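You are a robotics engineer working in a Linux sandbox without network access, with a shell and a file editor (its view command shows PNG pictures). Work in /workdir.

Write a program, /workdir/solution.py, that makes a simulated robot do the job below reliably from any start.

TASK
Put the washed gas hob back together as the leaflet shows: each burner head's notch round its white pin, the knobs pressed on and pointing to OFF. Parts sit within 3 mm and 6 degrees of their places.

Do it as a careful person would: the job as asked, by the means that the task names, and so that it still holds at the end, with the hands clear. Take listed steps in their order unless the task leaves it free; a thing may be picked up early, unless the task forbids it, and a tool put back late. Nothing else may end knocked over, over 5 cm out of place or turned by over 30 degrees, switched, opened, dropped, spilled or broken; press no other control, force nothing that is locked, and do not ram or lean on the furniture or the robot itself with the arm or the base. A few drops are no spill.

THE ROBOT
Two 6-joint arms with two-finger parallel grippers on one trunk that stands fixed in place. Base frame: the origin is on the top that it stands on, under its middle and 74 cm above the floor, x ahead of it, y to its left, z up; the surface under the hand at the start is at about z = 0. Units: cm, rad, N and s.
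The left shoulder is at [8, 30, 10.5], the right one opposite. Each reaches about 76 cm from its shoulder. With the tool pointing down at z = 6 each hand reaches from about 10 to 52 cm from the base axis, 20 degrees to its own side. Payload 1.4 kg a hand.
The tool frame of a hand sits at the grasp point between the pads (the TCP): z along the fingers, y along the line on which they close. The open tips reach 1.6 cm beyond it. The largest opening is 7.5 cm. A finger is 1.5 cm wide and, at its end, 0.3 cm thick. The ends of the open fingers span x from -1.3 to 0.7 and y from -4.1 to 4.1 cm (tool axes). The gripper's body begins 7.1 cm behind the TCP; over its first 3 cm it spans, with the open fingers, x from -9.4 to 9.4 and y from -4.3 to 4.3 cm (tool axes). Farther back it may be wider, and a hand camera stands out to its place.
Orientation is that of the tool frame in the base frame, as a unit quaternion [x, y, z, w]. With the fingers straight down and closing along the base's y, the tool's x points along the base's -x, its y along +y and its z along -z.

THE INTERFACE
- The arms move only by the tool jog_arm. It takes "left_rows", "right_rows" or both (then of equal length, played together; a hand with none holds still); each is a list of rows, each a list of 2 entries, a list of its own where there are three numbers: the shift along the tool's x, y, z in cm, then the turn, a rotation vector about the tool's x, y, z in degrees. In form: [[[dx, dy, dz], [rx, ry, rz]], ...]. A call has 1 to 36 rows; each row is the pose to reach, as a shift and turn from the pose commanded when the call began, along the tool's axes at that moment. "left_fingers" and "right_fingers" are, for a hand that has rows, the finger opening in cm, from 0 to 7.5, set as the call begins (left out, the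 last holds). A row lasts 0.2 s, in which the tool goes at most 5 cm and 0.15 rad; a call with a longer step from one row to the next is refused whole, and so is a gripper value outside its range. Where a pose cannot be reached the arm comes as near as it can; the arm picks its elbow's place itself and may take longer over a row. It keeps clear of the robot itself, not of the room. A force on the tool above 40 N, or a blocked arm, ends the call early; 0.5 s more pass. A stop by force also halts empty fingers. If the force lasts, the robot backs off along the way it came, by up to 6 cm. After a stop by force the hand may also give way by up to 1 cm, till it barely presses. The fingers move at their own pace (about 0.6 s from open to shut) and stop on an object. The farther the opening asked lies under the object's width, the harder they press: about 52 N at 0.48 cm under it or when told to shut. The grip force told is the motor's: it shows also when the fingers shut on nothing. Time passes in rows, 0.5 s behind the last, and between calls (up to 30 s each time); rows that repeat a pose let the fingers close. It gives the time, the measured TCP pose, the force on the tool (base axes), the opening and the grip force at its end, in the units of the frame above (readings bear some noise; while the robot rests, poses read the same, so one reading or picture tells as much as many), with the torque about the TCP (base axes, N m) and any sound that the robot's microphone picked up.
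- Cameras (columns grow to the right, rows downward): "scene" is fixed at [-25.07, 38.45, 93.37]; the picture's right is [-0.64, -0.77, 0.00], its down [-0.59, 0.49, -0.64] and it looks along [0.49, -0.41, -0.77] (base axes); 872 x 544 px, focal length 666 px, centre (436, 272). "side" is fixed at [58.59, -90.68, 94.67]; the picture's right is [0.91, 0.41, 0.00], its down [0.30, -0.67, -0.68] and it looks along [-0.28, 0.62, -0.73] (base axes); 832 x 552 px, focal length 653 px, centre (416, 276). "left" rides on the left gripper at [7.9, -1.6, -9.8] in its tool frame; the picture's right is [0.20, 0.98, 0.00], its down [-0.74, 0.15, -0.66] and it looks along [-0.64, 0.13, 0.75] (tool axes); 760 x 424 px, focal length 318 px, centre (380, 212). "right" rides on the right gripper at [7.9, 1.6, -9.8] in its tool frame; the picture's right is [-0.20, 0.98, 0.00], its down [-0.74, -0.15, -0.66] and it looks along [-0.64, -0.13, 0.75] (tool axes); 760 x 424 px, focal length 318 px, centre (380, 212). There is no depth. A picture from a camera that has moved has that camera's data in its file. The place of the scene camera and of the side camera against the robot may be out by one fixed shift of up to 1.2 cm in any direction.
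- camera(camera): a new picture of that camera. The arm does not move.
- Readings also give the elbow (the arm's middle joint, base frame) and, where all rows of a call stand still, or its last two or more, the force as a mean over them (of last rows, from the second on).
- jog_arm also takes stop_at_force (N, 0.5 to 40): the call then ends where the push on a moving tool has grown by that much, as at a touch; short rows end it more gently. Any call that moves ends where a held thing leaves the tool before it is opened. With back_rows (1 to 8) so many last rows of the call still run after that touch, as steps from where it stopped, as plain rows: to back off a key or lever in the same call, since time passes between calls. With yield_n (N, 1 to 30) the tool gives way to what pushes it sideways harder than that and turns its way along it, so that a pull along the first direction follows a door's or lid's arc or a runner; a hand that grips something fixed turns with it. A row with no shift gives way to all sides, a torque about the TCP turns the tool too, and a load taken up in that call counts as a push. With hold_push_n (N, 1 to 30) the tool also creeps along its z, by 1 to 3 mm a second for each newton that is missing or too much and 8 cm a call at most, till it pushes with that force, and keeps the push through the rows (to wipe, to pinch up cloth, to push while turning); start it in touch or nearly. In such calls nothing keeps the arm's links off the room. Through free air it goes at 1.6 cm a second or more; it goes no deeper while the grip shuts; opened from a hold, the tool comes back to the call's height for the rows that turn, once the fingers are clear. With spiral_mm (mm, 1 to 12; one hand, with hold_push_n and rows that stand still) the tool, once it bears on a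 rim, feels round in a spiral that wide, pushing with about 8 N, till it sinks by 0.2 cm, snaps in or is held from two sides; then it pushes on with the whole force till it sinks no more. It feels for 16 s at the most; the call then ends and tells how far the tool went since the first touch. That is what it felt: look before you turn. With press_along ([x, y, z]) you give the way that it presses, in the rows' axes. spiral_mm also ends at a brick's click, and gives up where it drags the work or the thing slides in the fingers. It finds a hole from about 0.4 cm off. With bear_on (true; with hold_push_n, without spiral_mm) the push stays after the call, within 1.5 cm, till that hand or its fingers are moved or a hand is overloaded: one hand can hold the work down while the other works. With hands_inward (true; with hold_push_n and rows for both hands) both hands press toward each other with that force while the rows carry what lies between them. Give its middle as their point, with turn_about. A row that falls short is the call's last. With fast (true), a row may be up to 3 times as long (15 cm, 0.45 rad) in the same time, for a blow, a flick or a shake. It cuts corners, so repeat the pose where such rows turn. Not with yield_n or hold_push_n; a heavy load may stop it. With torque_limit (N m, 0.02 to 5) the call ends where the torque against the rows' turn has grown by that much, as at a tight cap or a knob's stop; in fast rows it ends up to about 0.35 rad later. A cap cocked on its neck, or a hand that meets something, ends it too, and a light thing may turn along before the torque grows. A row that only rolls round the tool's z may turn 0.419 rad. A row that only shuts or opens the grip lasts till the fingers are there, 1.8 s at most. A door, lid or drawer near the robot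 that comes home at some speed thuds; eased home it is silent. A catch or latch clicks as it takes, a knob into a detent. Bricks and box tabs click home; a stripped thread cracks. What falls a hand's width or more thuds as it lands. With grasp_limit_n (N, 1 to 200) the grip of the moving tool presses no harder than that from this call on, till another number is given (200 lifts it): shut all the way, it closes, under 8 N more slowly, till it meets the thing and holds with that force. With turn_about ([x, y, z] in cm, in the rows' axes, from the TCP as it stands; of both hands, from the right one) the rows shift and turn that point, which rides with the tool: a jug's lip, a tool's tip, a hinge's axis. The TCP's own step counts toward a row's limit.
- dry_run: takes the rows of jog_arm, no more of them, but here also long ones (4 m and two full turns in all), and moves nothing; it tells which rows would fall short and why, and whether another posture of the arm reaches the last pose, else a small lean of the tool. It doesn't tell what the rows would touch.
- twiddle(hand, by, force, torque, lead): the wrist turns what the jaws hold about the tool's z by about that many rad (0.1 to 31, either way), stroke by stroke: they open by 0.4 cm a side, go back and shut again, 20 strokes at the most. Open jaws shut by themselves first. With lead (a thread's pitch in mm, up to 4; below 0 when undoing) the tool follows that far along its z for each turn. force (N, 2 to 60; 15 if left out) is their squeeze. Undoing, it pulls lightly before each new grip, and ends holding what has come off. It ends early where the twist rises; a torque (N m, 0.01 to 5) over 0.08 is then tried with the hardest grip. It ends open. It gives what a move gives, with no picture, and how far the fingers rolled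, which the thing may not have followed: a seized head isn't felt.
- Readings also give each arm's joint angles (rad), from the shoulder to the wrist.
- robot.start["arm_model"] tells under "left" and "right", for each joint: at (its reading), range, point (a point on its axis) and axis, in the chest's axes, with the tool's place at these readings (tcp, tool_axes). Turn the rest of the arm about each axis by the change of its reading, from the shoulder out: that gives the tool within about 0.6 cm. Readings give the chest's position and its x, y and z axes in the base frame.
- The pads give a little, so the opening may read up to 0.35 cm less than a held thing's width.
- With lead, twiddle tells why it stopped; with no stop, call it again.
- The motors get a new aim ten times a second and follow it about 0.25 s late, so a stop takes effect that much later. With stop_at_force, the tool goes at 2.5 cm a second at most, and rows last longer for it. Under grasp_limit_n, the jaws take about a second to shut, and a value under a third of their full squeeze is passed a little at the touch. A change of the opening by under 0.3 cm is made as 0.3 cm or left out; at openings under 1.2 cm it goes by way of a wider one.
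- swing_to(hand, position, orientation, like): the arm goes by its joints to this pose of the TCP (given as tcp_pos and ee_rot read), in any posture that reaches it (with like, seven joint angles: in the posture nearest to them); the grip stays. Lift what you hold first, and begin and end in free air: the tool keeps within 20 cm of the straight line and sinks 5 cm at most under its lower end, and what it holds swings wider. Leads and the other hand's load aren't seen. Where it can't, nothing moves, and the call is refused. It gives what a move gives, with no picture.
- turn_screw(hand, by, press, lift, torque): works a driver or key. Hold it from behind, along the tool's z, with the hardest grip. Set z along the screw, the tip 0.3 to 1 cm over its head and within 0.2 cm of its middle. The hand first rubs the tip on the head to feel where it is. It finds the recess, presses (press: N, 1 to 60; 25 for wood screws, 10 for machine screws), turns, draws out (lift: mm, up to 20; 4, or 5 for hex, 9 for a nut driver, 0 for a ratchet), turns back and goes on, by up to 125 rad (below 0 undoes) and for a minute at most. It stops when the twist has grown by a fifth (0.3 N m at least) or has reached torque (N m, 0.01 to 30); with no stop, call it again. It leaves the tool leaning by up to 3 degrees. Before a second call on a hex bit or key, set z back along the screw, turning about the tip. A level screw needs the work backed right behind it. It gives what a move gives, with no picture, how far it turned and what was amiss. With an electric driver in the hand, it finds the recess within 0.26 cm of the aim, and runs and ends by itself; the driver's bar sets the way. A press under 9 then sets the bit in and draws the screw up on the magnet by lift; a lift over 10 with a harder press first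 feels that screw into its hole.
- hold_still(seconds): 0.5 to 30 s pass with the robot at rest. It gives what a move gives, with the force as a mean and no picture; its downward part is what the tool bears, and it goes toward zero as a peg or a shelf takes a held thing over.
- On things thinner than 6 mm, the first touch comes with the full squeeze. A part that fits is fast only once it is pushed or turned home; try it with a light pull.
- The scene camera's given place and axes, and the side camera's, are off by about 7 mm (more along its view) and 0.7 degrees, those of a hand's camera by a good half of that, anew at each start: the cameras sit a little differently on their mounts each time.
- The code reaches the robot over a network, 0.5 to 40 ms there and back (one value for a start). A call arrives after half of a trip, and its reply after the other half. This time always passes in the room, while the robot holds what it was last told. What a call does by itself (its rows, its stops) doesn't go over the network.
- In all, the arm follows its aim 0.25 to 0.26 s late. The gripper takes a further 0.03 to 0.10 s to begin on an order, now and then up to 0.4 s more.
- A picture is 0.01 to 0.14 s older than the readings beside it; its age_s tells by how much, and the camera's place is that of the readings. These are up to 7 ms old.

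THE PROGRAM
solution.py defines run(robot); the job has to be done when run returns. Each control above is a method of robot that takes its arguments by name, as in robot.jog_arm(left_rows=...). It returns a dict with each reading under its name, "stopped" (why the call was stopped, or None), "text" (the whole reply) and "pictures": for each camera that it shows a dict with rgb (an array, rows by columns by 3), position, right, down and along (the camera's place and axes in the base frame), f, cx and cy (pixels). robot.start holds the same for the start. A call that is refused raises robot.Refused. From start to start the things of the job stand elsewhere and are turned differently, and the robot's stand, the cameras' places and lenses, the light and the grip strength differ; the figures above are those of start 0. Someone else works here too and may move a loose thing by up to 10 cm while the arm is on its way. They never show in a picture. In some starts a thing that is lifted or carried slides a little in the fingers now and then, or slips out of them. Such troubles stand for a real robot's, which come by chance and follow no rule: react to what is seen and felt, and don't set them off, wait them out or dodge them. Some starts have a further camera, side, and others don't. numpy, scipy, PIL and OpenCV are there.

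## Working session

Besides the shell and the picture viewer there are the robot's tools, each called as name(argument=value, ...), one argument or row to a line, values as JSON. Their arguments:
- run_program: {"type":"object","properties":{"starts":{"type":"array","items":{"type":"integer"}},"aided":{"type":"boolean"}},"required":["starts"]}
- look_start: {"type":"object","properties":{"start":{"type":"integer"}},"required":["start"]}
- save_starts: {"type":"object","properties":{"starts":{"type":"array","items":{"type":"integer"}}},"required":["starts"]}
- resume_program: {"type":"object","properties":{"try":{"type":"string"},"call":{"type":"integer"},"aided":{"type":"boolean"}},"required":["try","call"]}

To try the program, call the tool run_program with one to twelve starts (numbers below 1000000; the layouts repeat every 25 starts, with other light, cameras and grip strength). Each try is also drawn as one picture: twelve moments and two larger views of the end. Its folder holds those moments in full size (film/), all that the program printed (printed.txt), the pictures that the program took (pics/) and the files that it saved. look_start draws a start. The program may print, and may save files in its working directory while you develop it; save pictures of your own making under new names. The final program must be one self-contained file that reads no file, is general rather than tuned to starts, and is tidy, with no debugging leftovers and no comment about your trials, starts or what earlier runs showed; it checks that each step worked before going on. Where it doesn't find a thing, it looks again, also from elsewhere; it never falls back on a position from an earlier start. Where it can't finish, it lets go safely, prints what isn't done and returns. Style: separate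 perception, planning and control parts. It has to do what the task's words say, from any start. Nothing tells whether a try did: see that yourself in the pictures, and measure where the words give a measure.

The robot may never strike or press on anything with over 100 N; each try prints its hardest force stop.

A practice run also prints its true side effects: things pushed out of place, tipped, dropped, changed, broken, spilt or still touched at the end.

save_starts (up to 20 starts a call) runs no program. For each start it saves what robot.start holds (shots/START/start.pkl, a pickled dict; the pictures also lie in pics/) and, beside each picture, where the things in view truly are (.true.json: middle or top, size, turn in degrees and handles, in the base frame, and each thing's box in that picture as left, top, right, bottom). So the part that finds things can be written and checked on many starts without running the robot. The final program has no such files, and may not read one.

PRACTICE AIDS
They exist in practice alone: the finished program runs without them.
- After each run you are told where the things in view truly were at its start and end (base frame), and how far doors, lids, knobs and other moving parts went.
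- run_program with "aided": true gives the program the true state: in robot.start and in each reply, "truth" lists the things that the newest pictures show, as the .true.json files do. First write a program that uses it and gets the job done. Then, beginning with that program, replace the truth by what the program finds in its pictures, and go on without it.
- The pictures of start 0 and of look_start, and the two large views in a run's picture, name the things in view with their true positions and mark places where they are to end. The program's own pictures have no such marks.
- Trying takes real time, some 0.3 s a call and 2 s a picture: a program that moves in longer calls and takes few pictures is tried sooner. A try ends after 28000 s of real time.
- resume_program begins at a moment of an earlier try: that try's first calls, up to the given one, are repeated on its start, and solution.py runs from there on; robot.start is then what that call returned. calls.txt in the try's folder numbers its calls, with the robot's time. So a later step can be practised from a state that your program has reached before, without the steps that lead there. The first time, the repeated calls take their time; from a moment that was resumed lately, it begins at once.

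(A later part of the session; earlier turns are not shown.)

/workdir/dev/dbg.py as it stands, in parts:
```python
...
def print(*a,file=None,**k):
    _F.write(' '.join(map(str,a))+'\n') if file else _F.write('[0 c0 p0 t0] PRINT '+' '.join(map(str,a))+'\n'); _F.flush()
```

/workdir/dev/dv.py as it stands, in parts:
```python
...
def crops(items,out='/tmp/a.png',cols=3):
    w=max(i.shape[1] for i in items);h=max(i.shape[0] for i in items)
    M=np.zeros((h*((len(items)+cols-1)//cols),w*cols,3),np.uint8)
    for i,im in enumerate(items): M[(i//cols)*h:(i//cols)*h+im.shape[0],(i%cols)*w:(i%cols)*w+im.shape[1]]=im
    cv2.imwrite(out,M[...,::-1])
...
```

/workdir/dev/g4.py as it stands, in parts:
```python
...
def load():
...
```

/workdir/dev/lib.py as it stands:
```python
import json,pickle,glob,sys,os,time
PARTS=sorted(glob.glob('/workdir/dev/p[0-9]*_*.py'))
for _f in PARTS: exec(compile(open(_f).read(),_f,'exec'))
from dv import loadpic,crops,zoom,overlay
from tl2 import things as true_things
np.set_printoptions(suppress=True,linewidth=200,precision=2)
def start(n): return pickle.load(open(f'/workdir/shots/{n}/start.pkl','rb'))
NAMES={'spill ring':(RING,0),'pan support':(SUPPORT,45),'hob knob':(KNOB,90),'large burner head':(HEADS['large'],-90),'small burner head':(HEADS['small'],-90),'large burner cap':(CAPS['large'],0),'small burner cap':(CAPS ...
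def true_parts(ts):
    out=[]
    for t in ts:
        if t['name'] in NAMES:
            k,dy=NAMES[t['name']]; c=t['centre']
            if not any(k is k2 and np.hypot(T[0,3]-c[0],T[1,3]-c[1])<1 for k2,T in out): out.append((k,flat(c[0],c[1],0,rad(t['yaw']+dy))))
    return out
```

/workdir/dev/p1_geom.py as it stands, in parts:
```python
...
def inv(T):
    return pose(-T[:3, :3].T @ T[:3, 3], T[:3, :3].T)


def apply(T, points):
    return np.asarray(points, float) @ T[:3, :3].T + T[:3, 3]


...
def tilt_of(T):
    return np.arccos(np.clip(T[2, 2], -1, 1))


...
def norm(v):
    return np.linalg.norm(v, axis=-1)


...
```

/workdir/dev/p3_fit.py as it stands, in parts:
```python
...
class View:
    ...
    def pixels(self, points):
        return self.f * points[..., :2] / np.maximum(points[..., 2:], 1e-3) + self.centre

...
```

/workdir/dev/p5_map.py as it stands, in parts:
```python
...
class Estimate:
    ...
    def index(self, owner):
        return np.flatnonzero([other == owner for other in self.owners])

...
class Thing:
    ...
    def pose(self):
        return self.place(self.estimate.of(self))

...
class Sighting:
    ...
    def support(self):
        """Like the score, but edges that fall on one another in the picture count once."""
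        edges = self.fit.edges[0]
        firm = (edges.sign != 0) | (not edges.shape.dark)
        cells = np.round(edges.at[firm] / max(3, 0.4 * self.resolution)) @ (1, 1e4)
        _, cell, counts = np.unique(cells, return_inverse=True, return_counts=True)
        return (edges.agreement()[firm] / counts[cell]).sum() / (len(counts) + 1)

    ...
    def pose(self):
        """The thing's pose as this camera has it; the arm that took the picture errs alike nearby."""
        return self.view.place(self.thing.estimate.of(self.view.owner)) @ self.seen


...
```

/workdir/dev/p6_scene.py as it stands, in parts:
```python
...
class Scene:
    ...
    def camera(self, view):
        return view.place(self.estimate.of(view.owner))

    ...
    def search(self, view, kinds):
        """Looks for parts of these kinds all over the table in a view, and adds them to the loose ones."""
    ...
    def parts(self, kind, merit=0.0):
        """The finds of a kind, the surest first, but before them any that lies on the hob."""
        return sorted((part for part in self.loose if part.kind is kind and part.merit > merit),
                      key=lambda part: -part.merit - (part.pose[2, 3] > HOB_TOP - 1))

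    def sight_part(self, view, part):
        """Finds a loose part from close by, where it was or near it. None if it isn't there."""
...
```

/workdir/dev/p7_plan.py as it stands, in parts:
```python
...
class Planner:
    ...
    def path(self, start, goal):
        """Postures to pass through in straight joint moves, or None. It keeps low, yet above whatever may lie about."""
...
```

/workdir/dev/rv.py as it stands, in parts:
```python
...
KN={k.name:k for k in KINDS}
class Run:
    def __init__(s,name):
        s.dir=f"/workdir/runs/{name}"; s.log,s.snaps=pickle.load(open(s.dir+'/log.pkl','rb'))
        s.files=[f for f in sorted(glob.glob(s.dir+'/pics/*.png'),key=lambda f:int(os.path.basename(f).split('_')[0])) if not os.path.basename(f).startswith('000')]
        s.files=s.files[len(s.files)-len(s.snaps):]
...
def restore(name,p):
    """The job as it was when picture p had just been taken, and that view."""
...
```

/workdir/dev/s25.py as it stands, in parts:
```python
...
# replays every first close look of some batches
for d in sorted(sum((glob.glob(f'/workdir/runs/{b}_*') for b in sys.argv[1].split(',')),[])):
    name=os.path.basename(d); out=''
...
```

```bash
cd /workdir/dev; grep -h -B12 ValueError ../runs/022_start11/trace.txt | head -14 | cut -c1-160; grep -B10 -A3 STOPPED ../runs/022_start7/trace.txt | cut -c1-170 | head -30; grep -n -i "force.*limit" ../runs/022_start7/trace.txt | head -3 | cut -c1-200;  tail -25 ../runs/022_start7/trace.txt | grep -v PRINT | cut -c1-200
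```

```text
  File "solution.py", line 2502, in run
    try: _run(_R)
         ~~~~^^^^
  File "solution.py", line 2423, in run
    job.work()
    ~~~~~~~~^^
  File "solution.py", line 2542, in _work
    try: tip_over(j,kind,rng)
         ~~~~~~~~^^^^^^^^^^^^
  File "solution.py", line 2529, in tip_over
    c=Planner(sc.arm(hand),obstacles(sc,hand),7).rate(fr@inv(hand.held),0.5)
                                                      ~~^~~~~~~~~~~~~~~
ValueError: matmul: Input operand 1 has a mismatch in its core dimension 0, with gufunc signature (n?,k),(k,m?)->(n?,m?) (size 4 is different from 0)

[756 c228 p60 t604] LOCATED large burner head [10.5   3.16  2.42] tilt 179 [([10.7, 3.2, 1.3], 180)]
[756 c228 p60 t604] set upright large burner head
[760 c228 p60 t604]   righting left 39.5 leans 45 -55 final 80 z 3.1
[764 c228 p60 t604]   righting right 39.2 leans 45 -55 final 80 z 3.1
[764 c228 p60 t604] pick right cost 39.2 lean 135 at [ 0.42 -0.43  0.89] open 7.5
[773 c230 p60 t627] engage right [-1.18  0.43  0.11  1.41  3.36 -0.7 ] [ 0.37 -0.41 -0.46 -0.   -0.02]
[778 c234 p61 t634]   watch large burner head sc 0.68 n 95 sur 1.1 dbt 0.23 (10.46 3.09 2.54 | -126.4 128.1 0.1) in tool (1.24 -0.18 2.73 | 1
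[782 c237 p62 t640]   watch large burner head sc 0.75 n 95 sur 1.3 dbt 0.16 (10.55 3.03 2.57 | -126.2 128.3 0.4) in tool (-1.03 -0.03 -0.30 |
[787 c241 p63 t644]     measure sc 0.79 n 82 sur 0.7 dbt 0.15 (0.08 0.05 0.03 | -0.1 0.3 16.6)
[787 c241 p63 t644]   held vs plan (0.05 -0.07 -0.06 | -0.2 -0.1 16.6) width 5.54
[791 c242 p63 t647] STOPPED jog_arm stopped in row 5 (right hand): the held thing left the tool; the commanded pose is now the measured one
[791 c243 p63 t647] MISHAP in play the right arm was stopped (stopped in row 5 (right hand): the held thing left the tool; the commanded pose is now the measured one)
[791 c243 p63 t647] RECOVER right large burner head w 0.0 at [ 9.8  -2.69  9.83]
[792 c246 p64 t649]     hob None
--
[966 c313 p78 t823] LOCATED knob [ 9.6  -7.04  1.8 ] tilt 86 [([6.5, 14.4, 1.5], 0), ([10.8, -8.0, 1.8], 87)]
[966 c313 p78 t823] set upright knob
[966 c313 p78 t823]   righting left 9.7 leans -5 45 final 36 z 1.2
[966 c313 p78 t823]   righting right 5.5 leans -45 40 final 1 z 0.5
[966 c313 p78 t823] pick right cost 5.5 lean 41 at [0.29 0.1  1.37] open 5.45
[966 c313 p78 t823] engage right [-1.23  0.48  0.03  1.43  3.37 -0.74] [ 0.36 -0.4  -0.48 -0.   -0.02]
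[971 c316 p79 t831]   watch knob sc 0.67 n 82 sur 1.7 dbt 0.21 (9.71 -7.06 1.56 | 92.9 -28.1 84.1) in tool (-2.41 0.04 4.31 | -
[975 c319 p80 t838]   watch knob sc 0.57 n 75 sur 1.2 dbt 0.17 (9.57 -7.02 1.54 | 93.1 -28.3 84.4) in tool (0.22 -0.41 1.94 | -
[978 c322 p81 t843]   watch knob sc 0.63 n 76 sur 1.2 dbt 0.15 (9.52 -7.01 1.51 | 93.3 -27.8 84.1) in tool (0.25 -0.43 1.88 | -
[981 c325 p82 t848]   watch knob sc 0.62 n 76 sur 2.1 dbt 0.14 (9.43 -7.07 1.39 | 93.4 -27.6 84.0) in tool (0.24 -0.37 1.85 | -
[984 c327 p82 t853] STOPPED jog_arm stopped in row 2 (right hand): the force on the tool passed its limit at 40 N (the readings are from after the stop); the commanded po
[984 c328 p82 t853] MISHAP in play the right arm was stopped (stopped in row 2 (right hand): the force on the tool passed its limit at 40 N (the readings are from after t
[984 c328 p82 t853] RECOVER right None w 3.59 at [10.59 -7.92  2.8 ]
[985 c330 p82 t855] LOCATED knob [ 9.54 -7.03  1.52] tilt 86 [([6.5, 14.4, 1.5], 0), ([10.3, -8.4, 1.7], 93)]
210:[984 c327 p82 t853] STOPPED jog_arm stopped in row 2 (right hand): the force on the tool passed its limit at 40 N (the readings are from after the stop); the commanded pose is now the measured one
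211:[984 c328 p82 t853] MISHAP in play the right arm was stopped (stopped in row 2 (right hand): the force on the tool passed its limit at 40 N (the readings are from after the stop); the commanded po
[1086 c388 p97 t979]   watch large burner cap sc 0.96 n 82 sur 1.2 dbt 0.14 (13.96 -15.95 1.55 | -179.7 0.0 -0.2) in tool (0.40 0.64 0.91 | 28
[1089 c391 p98 t983]   watch large burner cap sc 0.96 n 82 sur 1.3 dbt 0.14 (13.88 -15.93 1.54 | -179.7 0.0 0.2) in tool (0.47 0.61 0.84 | 28
[1095 c397 p99 t990]     measure sc 0.95 n 73 sur 1.4 dbt 0.15 (0.14 0.14 0.00 | -0.9 0.3 0.0)
[1095 c397 p99 t990]   held vs plan (0.04 0.17 0.07 | -1.2 -0.1 -0.2) width 5.68
[1109 c408 p100 t1013]     hob None
[1110 c408 p100 t1013] comb right sri(41,-54)0.81 sri(37,2)0.79 she(40,43)0.56 sca(26,60)0.63 psu(30,-73)0.79 psu(33,21)0.72 kkn(6,14)0.89 sca(20,9)0.88 she(14,-51)0.82 lhe(47,21)0.94
[1111 c408 p100 t1013] engage right [-1.32  0.53  0.21  1.15  3.41 -0.87] [ 0.32 -0.39 -0.39 -0.   -0.02]
[1113 c411 p101 t1018]     hob None
[1114 c411 p101 t1018] comb right sri(41,-54)0.81 sri(37,2)0.79 she(40,43)0.56 sca(26,60)0.63 psu(30,-73)0.79 psu(33,21)0.72 kkn(6,14)0.89 sca(20,9)0.88 she(14,-51)0.82 lhe(47,21)0.94 lca(20,-56)0.73
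[1114 c411 p101 t1018] engage right [-1.32  0.53  0.21  1.15  3.41 -0.87] [ 0.32 -0.39 -0.39 -0.   -0.02]
[1117 c414 p102 t1021]   watch large burner cap sc 0.94 n 85 sur 0.3 dbt 3.04 (19.73 -55.64 0.02 | 0.0 -0.1 -0.0) in tool (-0.38 0.36 9.11 | 1
[1117 c414 p102 t1021] LOCATED large burner cap [ 19.72 -55.64   0.01] tilt 0 [([20.3, -55.5, 0.8], 0)]
[1117 c414 p102 t1021] RESULT large burner cap 1 [([20.3, -55.5, 0.8], 0)]
[1117 c414 p102 t1021] RECOVER right None w 7.48 at [ 19.55 -55.22   9.13]
[1119 c416 p102 t1024] end rss 496 cpu 468
```

```bash
cd /workdir/dev; cat > s26.py <<'E'
from rv import *
import re
# every first close look (accepted or not) in toppling runs, with the truth
rows=[]
for d in sorted(sum((glob.glob(f'/workdir/runs/{b}_*') for b in sys.argv[1].split(',')),[])):
    name=os.path.basename(d); log,sn=pickle.load(open(d+'/log.pkl','rb'))
    for l in open(d+'/trace.txt'):
        m=re.match(r"\[\d+ c\d+ p(\d+).*?\]\s+(?:watch (.*) sc (\S+) n .* dbt (\S+) \((\S+) (\S+)|MISHAP in watch the (.*) isn't)",l)
        if not m: continue
        p=int(m[1]); kind=KN[m[2] or m[7]]; S=sn[p-1]['state']
        if S['lost'][0]!=kind.name: continue
        j,v=restore(name,p); sc=j.scene; cam=sc.camera(v)
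        if m[2]: part=min(sc.parts(kind),key=lambda q:norm(q.pose[:2,3]-np.array([m[5],m[6]],float)))
        else: part=min(sc.parts(kind),key=lambda q:norm(q.pose[:3,3]-apply(cam,(0,0,17))))
        tr=[t for t in j.truth if t['name'] in NAMES and NAMES[t['name']][0] is kind]
        t=min(tr,key=lambda t:norm(t['centre'][:2]-part.pose[:2,3]),default=None)
        real=t is not None and norm(t['centre'][:2]-part.pose[:2,3])<4
        rows.append((name,p,kind.name,sc.loose.index(part),part.examined,real and (t['centre'],t['tilt']),m[3]))
pickle.dump(rows,open('cases.pkl','wb')); print(len(rows))
E
./py s26.py 021,022
cat > s27.py <<'E'
from rv import *
rows=pickle.load(open('cases.pkl','rb')); import re
for k,(name,p,kn,i,ex,real,sc0) in enumerate(rows):
    if ex and sc0 and real or k%2!=int(sys.argv[1]) or not re.search(sys.argv[2],kn): continue
    j,v=restore(name,p); sc=j.scene; kind=KN[kn]; sc.fallen={kind}; part=sc.loose[i]; b=part.pose; mer=part.merit
    s=sc.sight_part(v,part)
    print(name[4:],p,kn.replace('burner ',''),'ex' if ex else 'm%.2f'%mer,real and '%s %d'%(np.array(real[0]),real[1]),'|',b[:3,3].round(0),round(np.degrees(tilt_of(b))),'->',s and '%s %.0f sc %.2f sup %.2f res %.0f'%(s.pose[:3,3].round(1),np.degrees(tilt_of(s.pose)),s.score,s.support(),s.resolution),flush=True)
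E
(./py s27.py 0 . > /tmp/o0 & ./py s27.py 1 . > /tmp/o1; wait); cat /tmp/o0 /tmp/o1 | sort -k3,4 -s | cut -c1-150
```

```text
189
start5 46 knob ex False | [ 42. -17.   7.] 150 -> None
start5 52 knob ex False | [ 41. -18.   9.] 175 -> None
start5 59 knob ex False | [ 42. -17.   7.] 149 -> [ 42.  -17.    7.2] 149 sc 0.62 sup 0.67 res 21
start5 45 knob ex False | [ 42. -17.   7.] 150 -> [ 41.8 -16.9   7.3] 150 sc 0.60 sup 0.62 res 21
start5 60 knob ex False | [ 42. -17.   7.] 150 -> None
start5 67 knob ex False | [ 37. -19.  11.] 100 -> None
start5 74 knob ex False | [ 37. -18.  10.] 107 -> None
start5 81 knob ex False | [ 41. -16.   7.] 123 -> None
start7 84 knob ex [10.3 -8.4  1.7] 93 | [ 9. -7.  2.] 86 -> None
start5 73 knob m0.51 False | [ 39. -18.  10.] 125 -> [ 37.  -18.4  10.5] 107 sc 0.62 sup 0.60 res 19
start5 80 knob m0.52 False | [ 41. -16.   8.] 132 -> [ 41.2 -15.9   7.3] 123 sc 0.70 sup 0.68 res 17
start5 66 knob m0.57 False | [ 37. -19.  11.] 110 -> [ 36.9 -19.4  10.5] 100 sc 0.61 sup 0.62 res 18
start5 58 knob m0.58 False | [ 42. -18.   7.] 130 -> [ 41.9 -17.2   7. ] 149 sc 0.81 sup 0.87 res 17
start5 44 knob m0.66 False | [ 40. -14.   8.] 144 -> [ 41.6 -16.8   7.1] 150 sc 0.74 sup 0.76 res 17
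start5 51 knob m0.67 False | [ 41. -17.   9.] 175 -> [ 40.6 -17.7   9.1] 175 sc 0.66 sup 0.68 res 17
start12 75 knob m0.70 False | [18. 21.  3.] 117 -> None
start0 25 knob m0.70 [ 15.8 -49.4   1.3] 126 | [ 16. -50.   3.] 132 -> [ 16.2 -50.5   2.3] 127 sc 0.90 sup 0.92 res 17
start12 66 knob m0.70 [13.6  1.9  1.7] 90 | [14.  2.  2.] 97 -> [14.2  3.3  1.7] 89 sc 0.87 sup 0.88 res 17
start12 74 knob m0.70 False | [56. 50.  0.] 0 -> None
start3 38 knob m0.70 False | [46.  8.  0.] 0 -> None
start12 65 knob m0.74 [ 40.4 -46.5   1.5] 0 | [ 41. -46.   0.] 0 -> [ 40.  -46.7   0. ] 0 sc 0.88 sup 0.92 res 18
start14 45 knob m0.76 [ 38.5 -51.4   1.5] 0 | [ 38. -52.   0.] 0 -> [ 38.3 -51.2   0. ] 0 sc 0.94 sup 0.96 res 18
start0 35 knob m0.76 [ 26.4 -56.2   1.3] 126 | [ 27. -56.   2.] 97 -> [ 26.9 -55.5   2.4] 125 sc 0.89 sup 0.93 res 17
start7 86 knob m0.77 [ 6.5 14.4  1.5] 0 | [ 6. 14.  0.] 0 -> [ 6.4 14.4  0. ] 0 sc 0.89 sup 0.92 res 16
start7 78 knob m0.77 [10.8 -8.   1.8] 87 | [10. -7.  1.] 85 -> [ 9.6 -7.   1.8] 86 sc 0.82 sup 0.86 res 18
start0 30 knob m0.78 [ 27.1 -56.7   1.3] 126 | [ 28. -56.   2.] 97 -> [ 27.6 -56.    2.4] 125 sc 0.88 sup 0.93 res 17
start3 37 knob m0.79 [  7.3 -43.4   1.5] 0 | [  6. -43.   0.] 0 -> [  6.9 -43.2   0. ] 0 sc 0.90 sup 0.92 res 16
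start0 45 knob m0.79 [ 26.4 -56.7   1.3] 126 | [ 27. -56.   2.] 96 -> [ 27.1 -55.9   2.4] 125 sc 0.90 sup 0.93 res 17
start0 40 knob m0.80 [ 26.7 -56.4   1.3] 126 | [ 28. -56.   2.] 96 -> [ 27.5 -55.6   2.4] 125 sc 0.88 sup 0.90 res 17
start12 73 knob m0.81 [19.3  9.   1.5] 0 | [19.  9.  0.] 0 -> [19.4  9.   0. ] 0 sc 0.88 sup 0.91 res 17
start0 24 knob m0.82 [48.7  4.4  1.5] 0 | [49.  4.  0.] 0 -> [49.4  4.4  0.1] 0 sc 0.92 sup 0.94 res 16
start1 42 knob m0.82 [ 17.6 -17.3   1.5] 0 | [ 17. -17.   0.] 0 -> [ 17.8 -17.4  -0. ] 0 sc 0.89 sup 0.92 res 17
start1 41 knob m0.84 [ 19.7 -58.5   1.5] 0 | [ 20. -58.   0.] 0 -> [ 19.6 -58.6  -0. ] 0 sc 0.91 sup 0.94 res 17
start1 36 knob m0.85 [ 30.2 -46.5   1.6] 99 | [ 29. -47.   2.] 99 -> [ 28.9 -46.8   1.8] 99 sc 0.87 sup 0.88 res 17
start3 36 knob m0.88 [ 8.4 -2.7  1.5] 0 | [ 8. -3.  0.] 0 -> [ 7.8 -2.7  0. ] 0 sc 0.92 sup 0.93 res 17
start14 44 knob m0.89 [ 18.7 -60.5   1.5] 0 | [ 18. -61.   0.] 0 -> [ 18.5 -60.6  -0. ] 0 sc 0.90 sup 0.94 res 17
start14 39 knob m0.93 [ 34.9 -53.8   1.8] 87 | [ 36. -54.   2.] 86 -> [ 36.2 -53.8   1.6] 87 sc 0.89 sup 0.91 res 17
start0 68 large cap m0.80 [25.1 24.2  2.9] 90 | [27. 24.  3.] 90 -> [26.9 24.4  2.6] 90 sc 0.85 sup 0.66 res 16
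start7 23 large cap m0.91 [ 17.7 -57.7   0.8] 0 | [ 17. -58.   0.] 0 -> [ 17.2 -57.8   0.1] 0 sc 0.95 sup 0.96 res 17
start1 74 large cap m0.95 [25.5  9.3  0.8] 180 | [26.  9.  0.] 0 -> [25.7  9.2 -0.5] 0 sc 0.90 sup 0.87 res 16
start11 24 large cap m0.90 [16.4 -0.6  0.8] 0 | [17. -0.  0.] 0 -> [16.9 -0.2  0.1] 0 sc 0.92 sup 0.93 res 17
start25 57 large cap m0.91 [35.3 25.9  0.8] 0 | [36. 26.  0.] 0 -> [36.  25.5  0. ] 0 sc 0.94 sup 0.96 res 17
start5 104 large cap m0.57 False | [ 35. -17.   8.] 178 -> None
start5 106 large cap m0.73 False | [ 24. -12.   1.] 30 -> None
start5 108 large cap m0.84 False | [ 41. -16.   5.] 4 -> [ 41.9 -16.6   4.8] 1 sc 0.91 sup 0.87 res 16
start7 102 large cap m0.73 [ 20.3 -55.5   0.8] 0 | [ 20. -56.   0.] 0 -> [ 19.7 -55.6   0. ] 0 sc 0.94 sup 0.93 res 16
start0 73 large cap m0.89 [34.1 36.2  0.8] 0 | [35. 36.  0.] 0 -> [35.2 36.1 -0. ] 0 sc 0.94 sup 0.93 res 17
start7 18 large cap m0.83 [14.9  3.5  2.9] 90 | [15.  4.  3.] 90 -> [14.6  4.2  3. ] 91 sc 0.95 sup 0.94 res 16
start1 68 large cap m0.92 [25.8 21.2  2.9] 90 | [26. 21.  3.] 90 -> [25.4 20.2  2.7] 90 sc 0.77 sup 0.61 res 16
start11 19 large cap m0.96 [19.8  8.5  2.9] 90 | [21.  9.  3.] 90 -> [21.2  8.7  3. ] 90 sc 0.96 sup 0.94 res 15
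start25 52 large cap m0.80 [28.8 24.4  2.9] 90 | [30. 25.  3.] 90 -> [30.3 24.6  2.8] 90 sc 0.94 sup 0.92 res 16
start5 105 large cap m0.97 [ 13.8 -11.8   2.9] 90 | [ 15. -11.   3.] 90 -> None
start5 107 large cap m0.70 False | [ 24. -16.   1.] 31 -> None
start7 94 large cap m0.91 [ 14.3 -15.8   0.8] 180 | [ 14. -16.   0.] 0 -> [ 14.  -16.    1.3] 179 sc 0.92 sup 0.79 res 17
start14 58 large head m0.83 [26.  29.5  1.3] 0 | [26. 29.  0.] 0 -> [25.8 29.4  0.1] 0 sc 0.84 sup 0.85 res 16
start5 89 large head m0.81 [21.9 16.9  2.8] 90 | [23. 18.  3.] 90 -> [23.2 17.9  2.9] 90 sc 0.88 sup 0.91 res 17
start7 50 large head m0.70 False | [36. -8.  4.] 91 -> None
start7 56 large head ex False | [11. -4.  2.] 178 -> None
start7 60 large head m0.73 [10.7  3.2  1.3] 180 | [10.  3.  2.] 180 -> [10.5  3.2  2.4] 179 sc 0.74 sup 0.73 res 16
start1 49 large head m0.82 [17.3  1.9  1.3] 0 | [18.  2.  0.] 0 -> [17.9  1.9 -0. ] 0 sc 0.88 sup 0.90 res 16
start14 53 large head m0.74 [20.8 18.6  1.3] 180 | [21. 19.  2.] 177 -> [20.7 18.4  2.6] 177 sc 0.72 sup 0.74 res 18
start25 23 large head m0.68 [ 9.7 11.2  1.3] 0 | [10. 11.  0.] 0 -> [ 9.9 10.9 -0. ] 0 sc 0.85 sup 0.89 res 15
start5 96 large head m0.85 [31.6  2.6  1.3] 0 | [32.  3.  0.] 0 -> [32.   2.6 -0. ] 0 sc 0.88 sup 0.90 res 16
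start7 49 large head m0.73 [10.7 -4.3  1.3] 180 | [10. -5.  2.] 179 -> None
start7 55 large head m0.73 [10.7 -4.3  1.3] 180 | [10. -4.  3.] 179 -> [10.5 -4.4  2.4] 178 sc 0.72 sup 0.73 res 16
start7 57 large head m0.67 False | [25. 34.  0.] 0 -> None
start7 65 large head m0.80 [7.9 6.3 1.3] 180 | [8. 6. 2.] 180 -> [7.6 6.2 2.4] 178 sc 0.70 sup 0.69 res 16
start12 32 small cap m0.79 [13.2 61.1  0.8] 0 | [13. 62.  2.] 173 -> [13.4 61.4  0.1] 0 sc 0.83 sup 0.73 res 15
start3 28 small cap m0.88 [ 14.1 -57.5   0.8] 0 | [ 14. -57.   0.] 0 -> [ 13.8 -57.4  -0. ] 0 sc 0.96 sup 0.96 res 17
start1 60 small cap m0.64 False | [38. -9.  6.] 9 -> [38.1 -8.9  7.8] 1 sc 0.79 sup 0.61 res 17
start7 26 small cap m0.79 [20.2  8.6  0.8] 0 | [20.  8.  0.] 0 -> [19.9  8.5 -0.1] 0 sc 0.88 sup 0.87 res 17
start12 27 small cap m0.87 [20.3 12.   2.3] 90 | [19. 12.  2.] 91 -> [21.1 12.2  2.2] 90 sc 0.85 sup 0.69 res 15
start3 23 small cap m0.82 [23.9  8.9  2.3] 90 | [24.  9.  2.] 81 -> [23.9  9.3  2.1] 90 sc 0.85 sup 0.66 res 17
start14 32 small cap m0.91 [18.6  7.9  0.8] 0 | [19.  8.  0.] 0 -> [18.6  7.9 -0. ] 0 sc 0.96 sup 0.95 res 17
start5 28 small cap m0.93 [34.9  9.   2.3] 90 | [34.  9.  2.] 90 -> [36.1  9.   2. ] 90 sc 0.95 sup 0.93 res 15
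start5 34 small cap m0.93 [19.9  1.6  0.8] 180 | [20.  2.  0.] 0 -> [20.2  1.7 -0.4] 0 sc 0.96 sup 0.96 res 17
start7 18 small cap m0.88 [22.2  0.6  0.8] 180 | [22.  1.  0.] 0 -> [21.6  0.7  1.4] 179 sc 0.94 sup 0.90 res 16
start0 81 small head m0.81 [ 15.7 -48.7   2.2] 90 | [ 17. -50.   2.] 91 -> [ 17.3 -50.4   2.3] 91 sc 0.89 sup 0.90 res 17
start0 91 small head m0.85 [15.9 -0.1  1.3] 0 | [17. -0.  0.] 0 -> [17.  -0.2 -0. ] 0 sc 0.86 sup 0.88 res 17
start3 47 small head m0.75 [17.2  7.3  1.4] 36 | [17.  7.  0.] 37 -> [16.6  6.8  0.4] 36 sc 0.84 sup 0.86 res 17
start3 53 small head m0.77 [26.7  8.7  1.3] 0 | [26.  9.  0.] 0 -> [26.2  8.9  0.1] 0 sc 0.86 sup 0.87 res 17
start7 67 small head m0.63 [15.5  9.8  2.2] 90 | [15.  9.  2.] 92 -> [15.2  8.5  1.9] 90 sc 0.68 sup 0.72 res 17
start1 18 small head m0.77 [ 22.5 -48.6   1.3] 180 | [ 22. -49.   2.] 179 -> [ 22.4 -48.7   2.5] 180 sc 0.74 sup 0.75 res 16
start11 37 small head m0.88 [13.3  8.7  1.3] 0 | [14.  9.  0.] 0 -> [13.8  9.   0. ] 0 sc 0.89 sup 0.86 res 16
start25 38 small head m0.85 [12.1 -5.9  1.3] 0 | [12. -6.  0.] 0 -> [12.5 -6.  -0.1] 0 sc 0.84 sup 0.86 res 17
start5 119 small head m0.51 False | [ 23. -60.   4.] 81 -> None
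start5 127 small head m0.79 [ 24.1 -51.8   1.3] 180 | [ 24. -52.   2.] 178 -> [ 24.6 -51.7   2.5] 178 sc 0.65 sup 0.64 res 17
start5 136 small head m0.76 [ 19.3 -52.6   2.2] 90 | [ 18. -53.   2.] 90 -> [ 18.4 -52.9   2.2] 90 sc 0.63 sup 0.69 res 17
start7 34 small head m0.72 False | [ 21. -67.   5.] 91 -> None
start7 40 small head m0.82 [ 14.1 -51.    1.3] 0 | [ 14. -51.   0.] 0 -> [ 13.8 -51.    0. ] 0 sc 0.81 sup 0.83 res 17
start0 86 small head m0.76 [ 12.4 -49.3   1.4] 36 | [ 13. -49.   0.] 36 -> [ 13.7 -49.    0.5] 35 sc 0.86 sup 0.87 res 17
start12 41 small head m0.82 [ 30.  -55.3   2.2] 90 | [ 30. -57.   2.] 90 -> [ 30.1 -56.7   2.3] 90 sc 0.83 sup 0.87 res 17
start12 47 small head m0.85 [ 21.5 -51.4   1.4] 36 | [ 20. -51.   1.] 36 -> [ 20.4 -51.4   0.5] 36 sc 0.89 sup 0.90 res 17
start12 53 small head m0.87 [ 14.6 -57.1   1.3] 0 | [ 14. -57.   0.] 0 -> [ 14.1 -57.2   0.1] 0 sc 0.92 sup 0.93 res 18
start7 46 small head m0.65 False | [26. 20.  3.] 91 -> [28.5 21.1  1.1] 90 sc 0.61 sup 0.58 res 15
start7 85 small head m0.55 False | [ 21. -10.   4.] 40 -> None
start1 23 small head m0.89 [ 25.  -55.8   1.4] 36 | [ 24. -56.   0.] 37 -> [ 24.1 -56.4   0.4] 36 sc 0.84 sup 0.85 res 17
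start1 29 small head m0.83 [ 26.1 -53.7   1.3] 0 | [ 26. -54.   0.] 0 -> [ 25.9 -54.    0.1] 0 sc 0.85 sup 0.85 res 16
start11 32 small head m0.87 [19.9 10.8  2.2] 90 | [20. 10.  2.] 90 -> [20.5 10.   2.2] 90 sc 0.87 sup 0.86 res 16
start5 115 small head m0.69 False | [ 27. -91.   0.] 0 -> None
start5 120 small head m0.75 [ 18.8 -65.1   1.3] 180 | [ 19. -65.   3.] 177 -> [ 19.  -65.2   2.6] 177 sc 0.69 sup 0.66 res 16
start7 32 small head m0.68 False | [ 26. -83.   1.] 8 -> None
start7 35 small head m0.82 [ 16.  -61.5   1.4] 36 | [ 16. -63.   0.] 46 -> [ 15.8 -62.4   0.4] 37 sc 0.86 sup 0.87 res 17
```

```bash
cd /workdir/dev; cat > s28.py <<'E'
from rv import *
rows=[r for r in pickle.load(open('cases.pkl','rb')) if 'cap' in r[2] and r[5] and not r[4]]
ims=[]
for name,p,kn,i,ex,real,sc0 in rows:
    if real[1]==0 and len([1 for _ in ims])%3: pass
    j,v=restore(name,p); sc=j.scene; kind=KN[kn]; part=sc.loose[i]; c=v.pixels(apply(inv(sc.camera(v)),apply(part.pose,kind.waist))[None])[0].astype(int)
    im=np.pad(v.rgb,((70,70),(70,70),(0,0)))[c[1]:c[1]+140,c[0]:c[0]+140][::-1,::-1]; im=(255*(cv2.resize(im,(280,280),interpolation=cv2.INTER_CUBIC)/255.)**.55).astype(np.uint8)
    cv2.putText(im,f'{name[2:3]}.{name[9:]} p{p} {real[1]}',(4,16),0,.55,(255,0,0),2); ims.append(im)
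crops(ims,cols=6)
E
./py s28.py && echo ok
```

```text
ok
```

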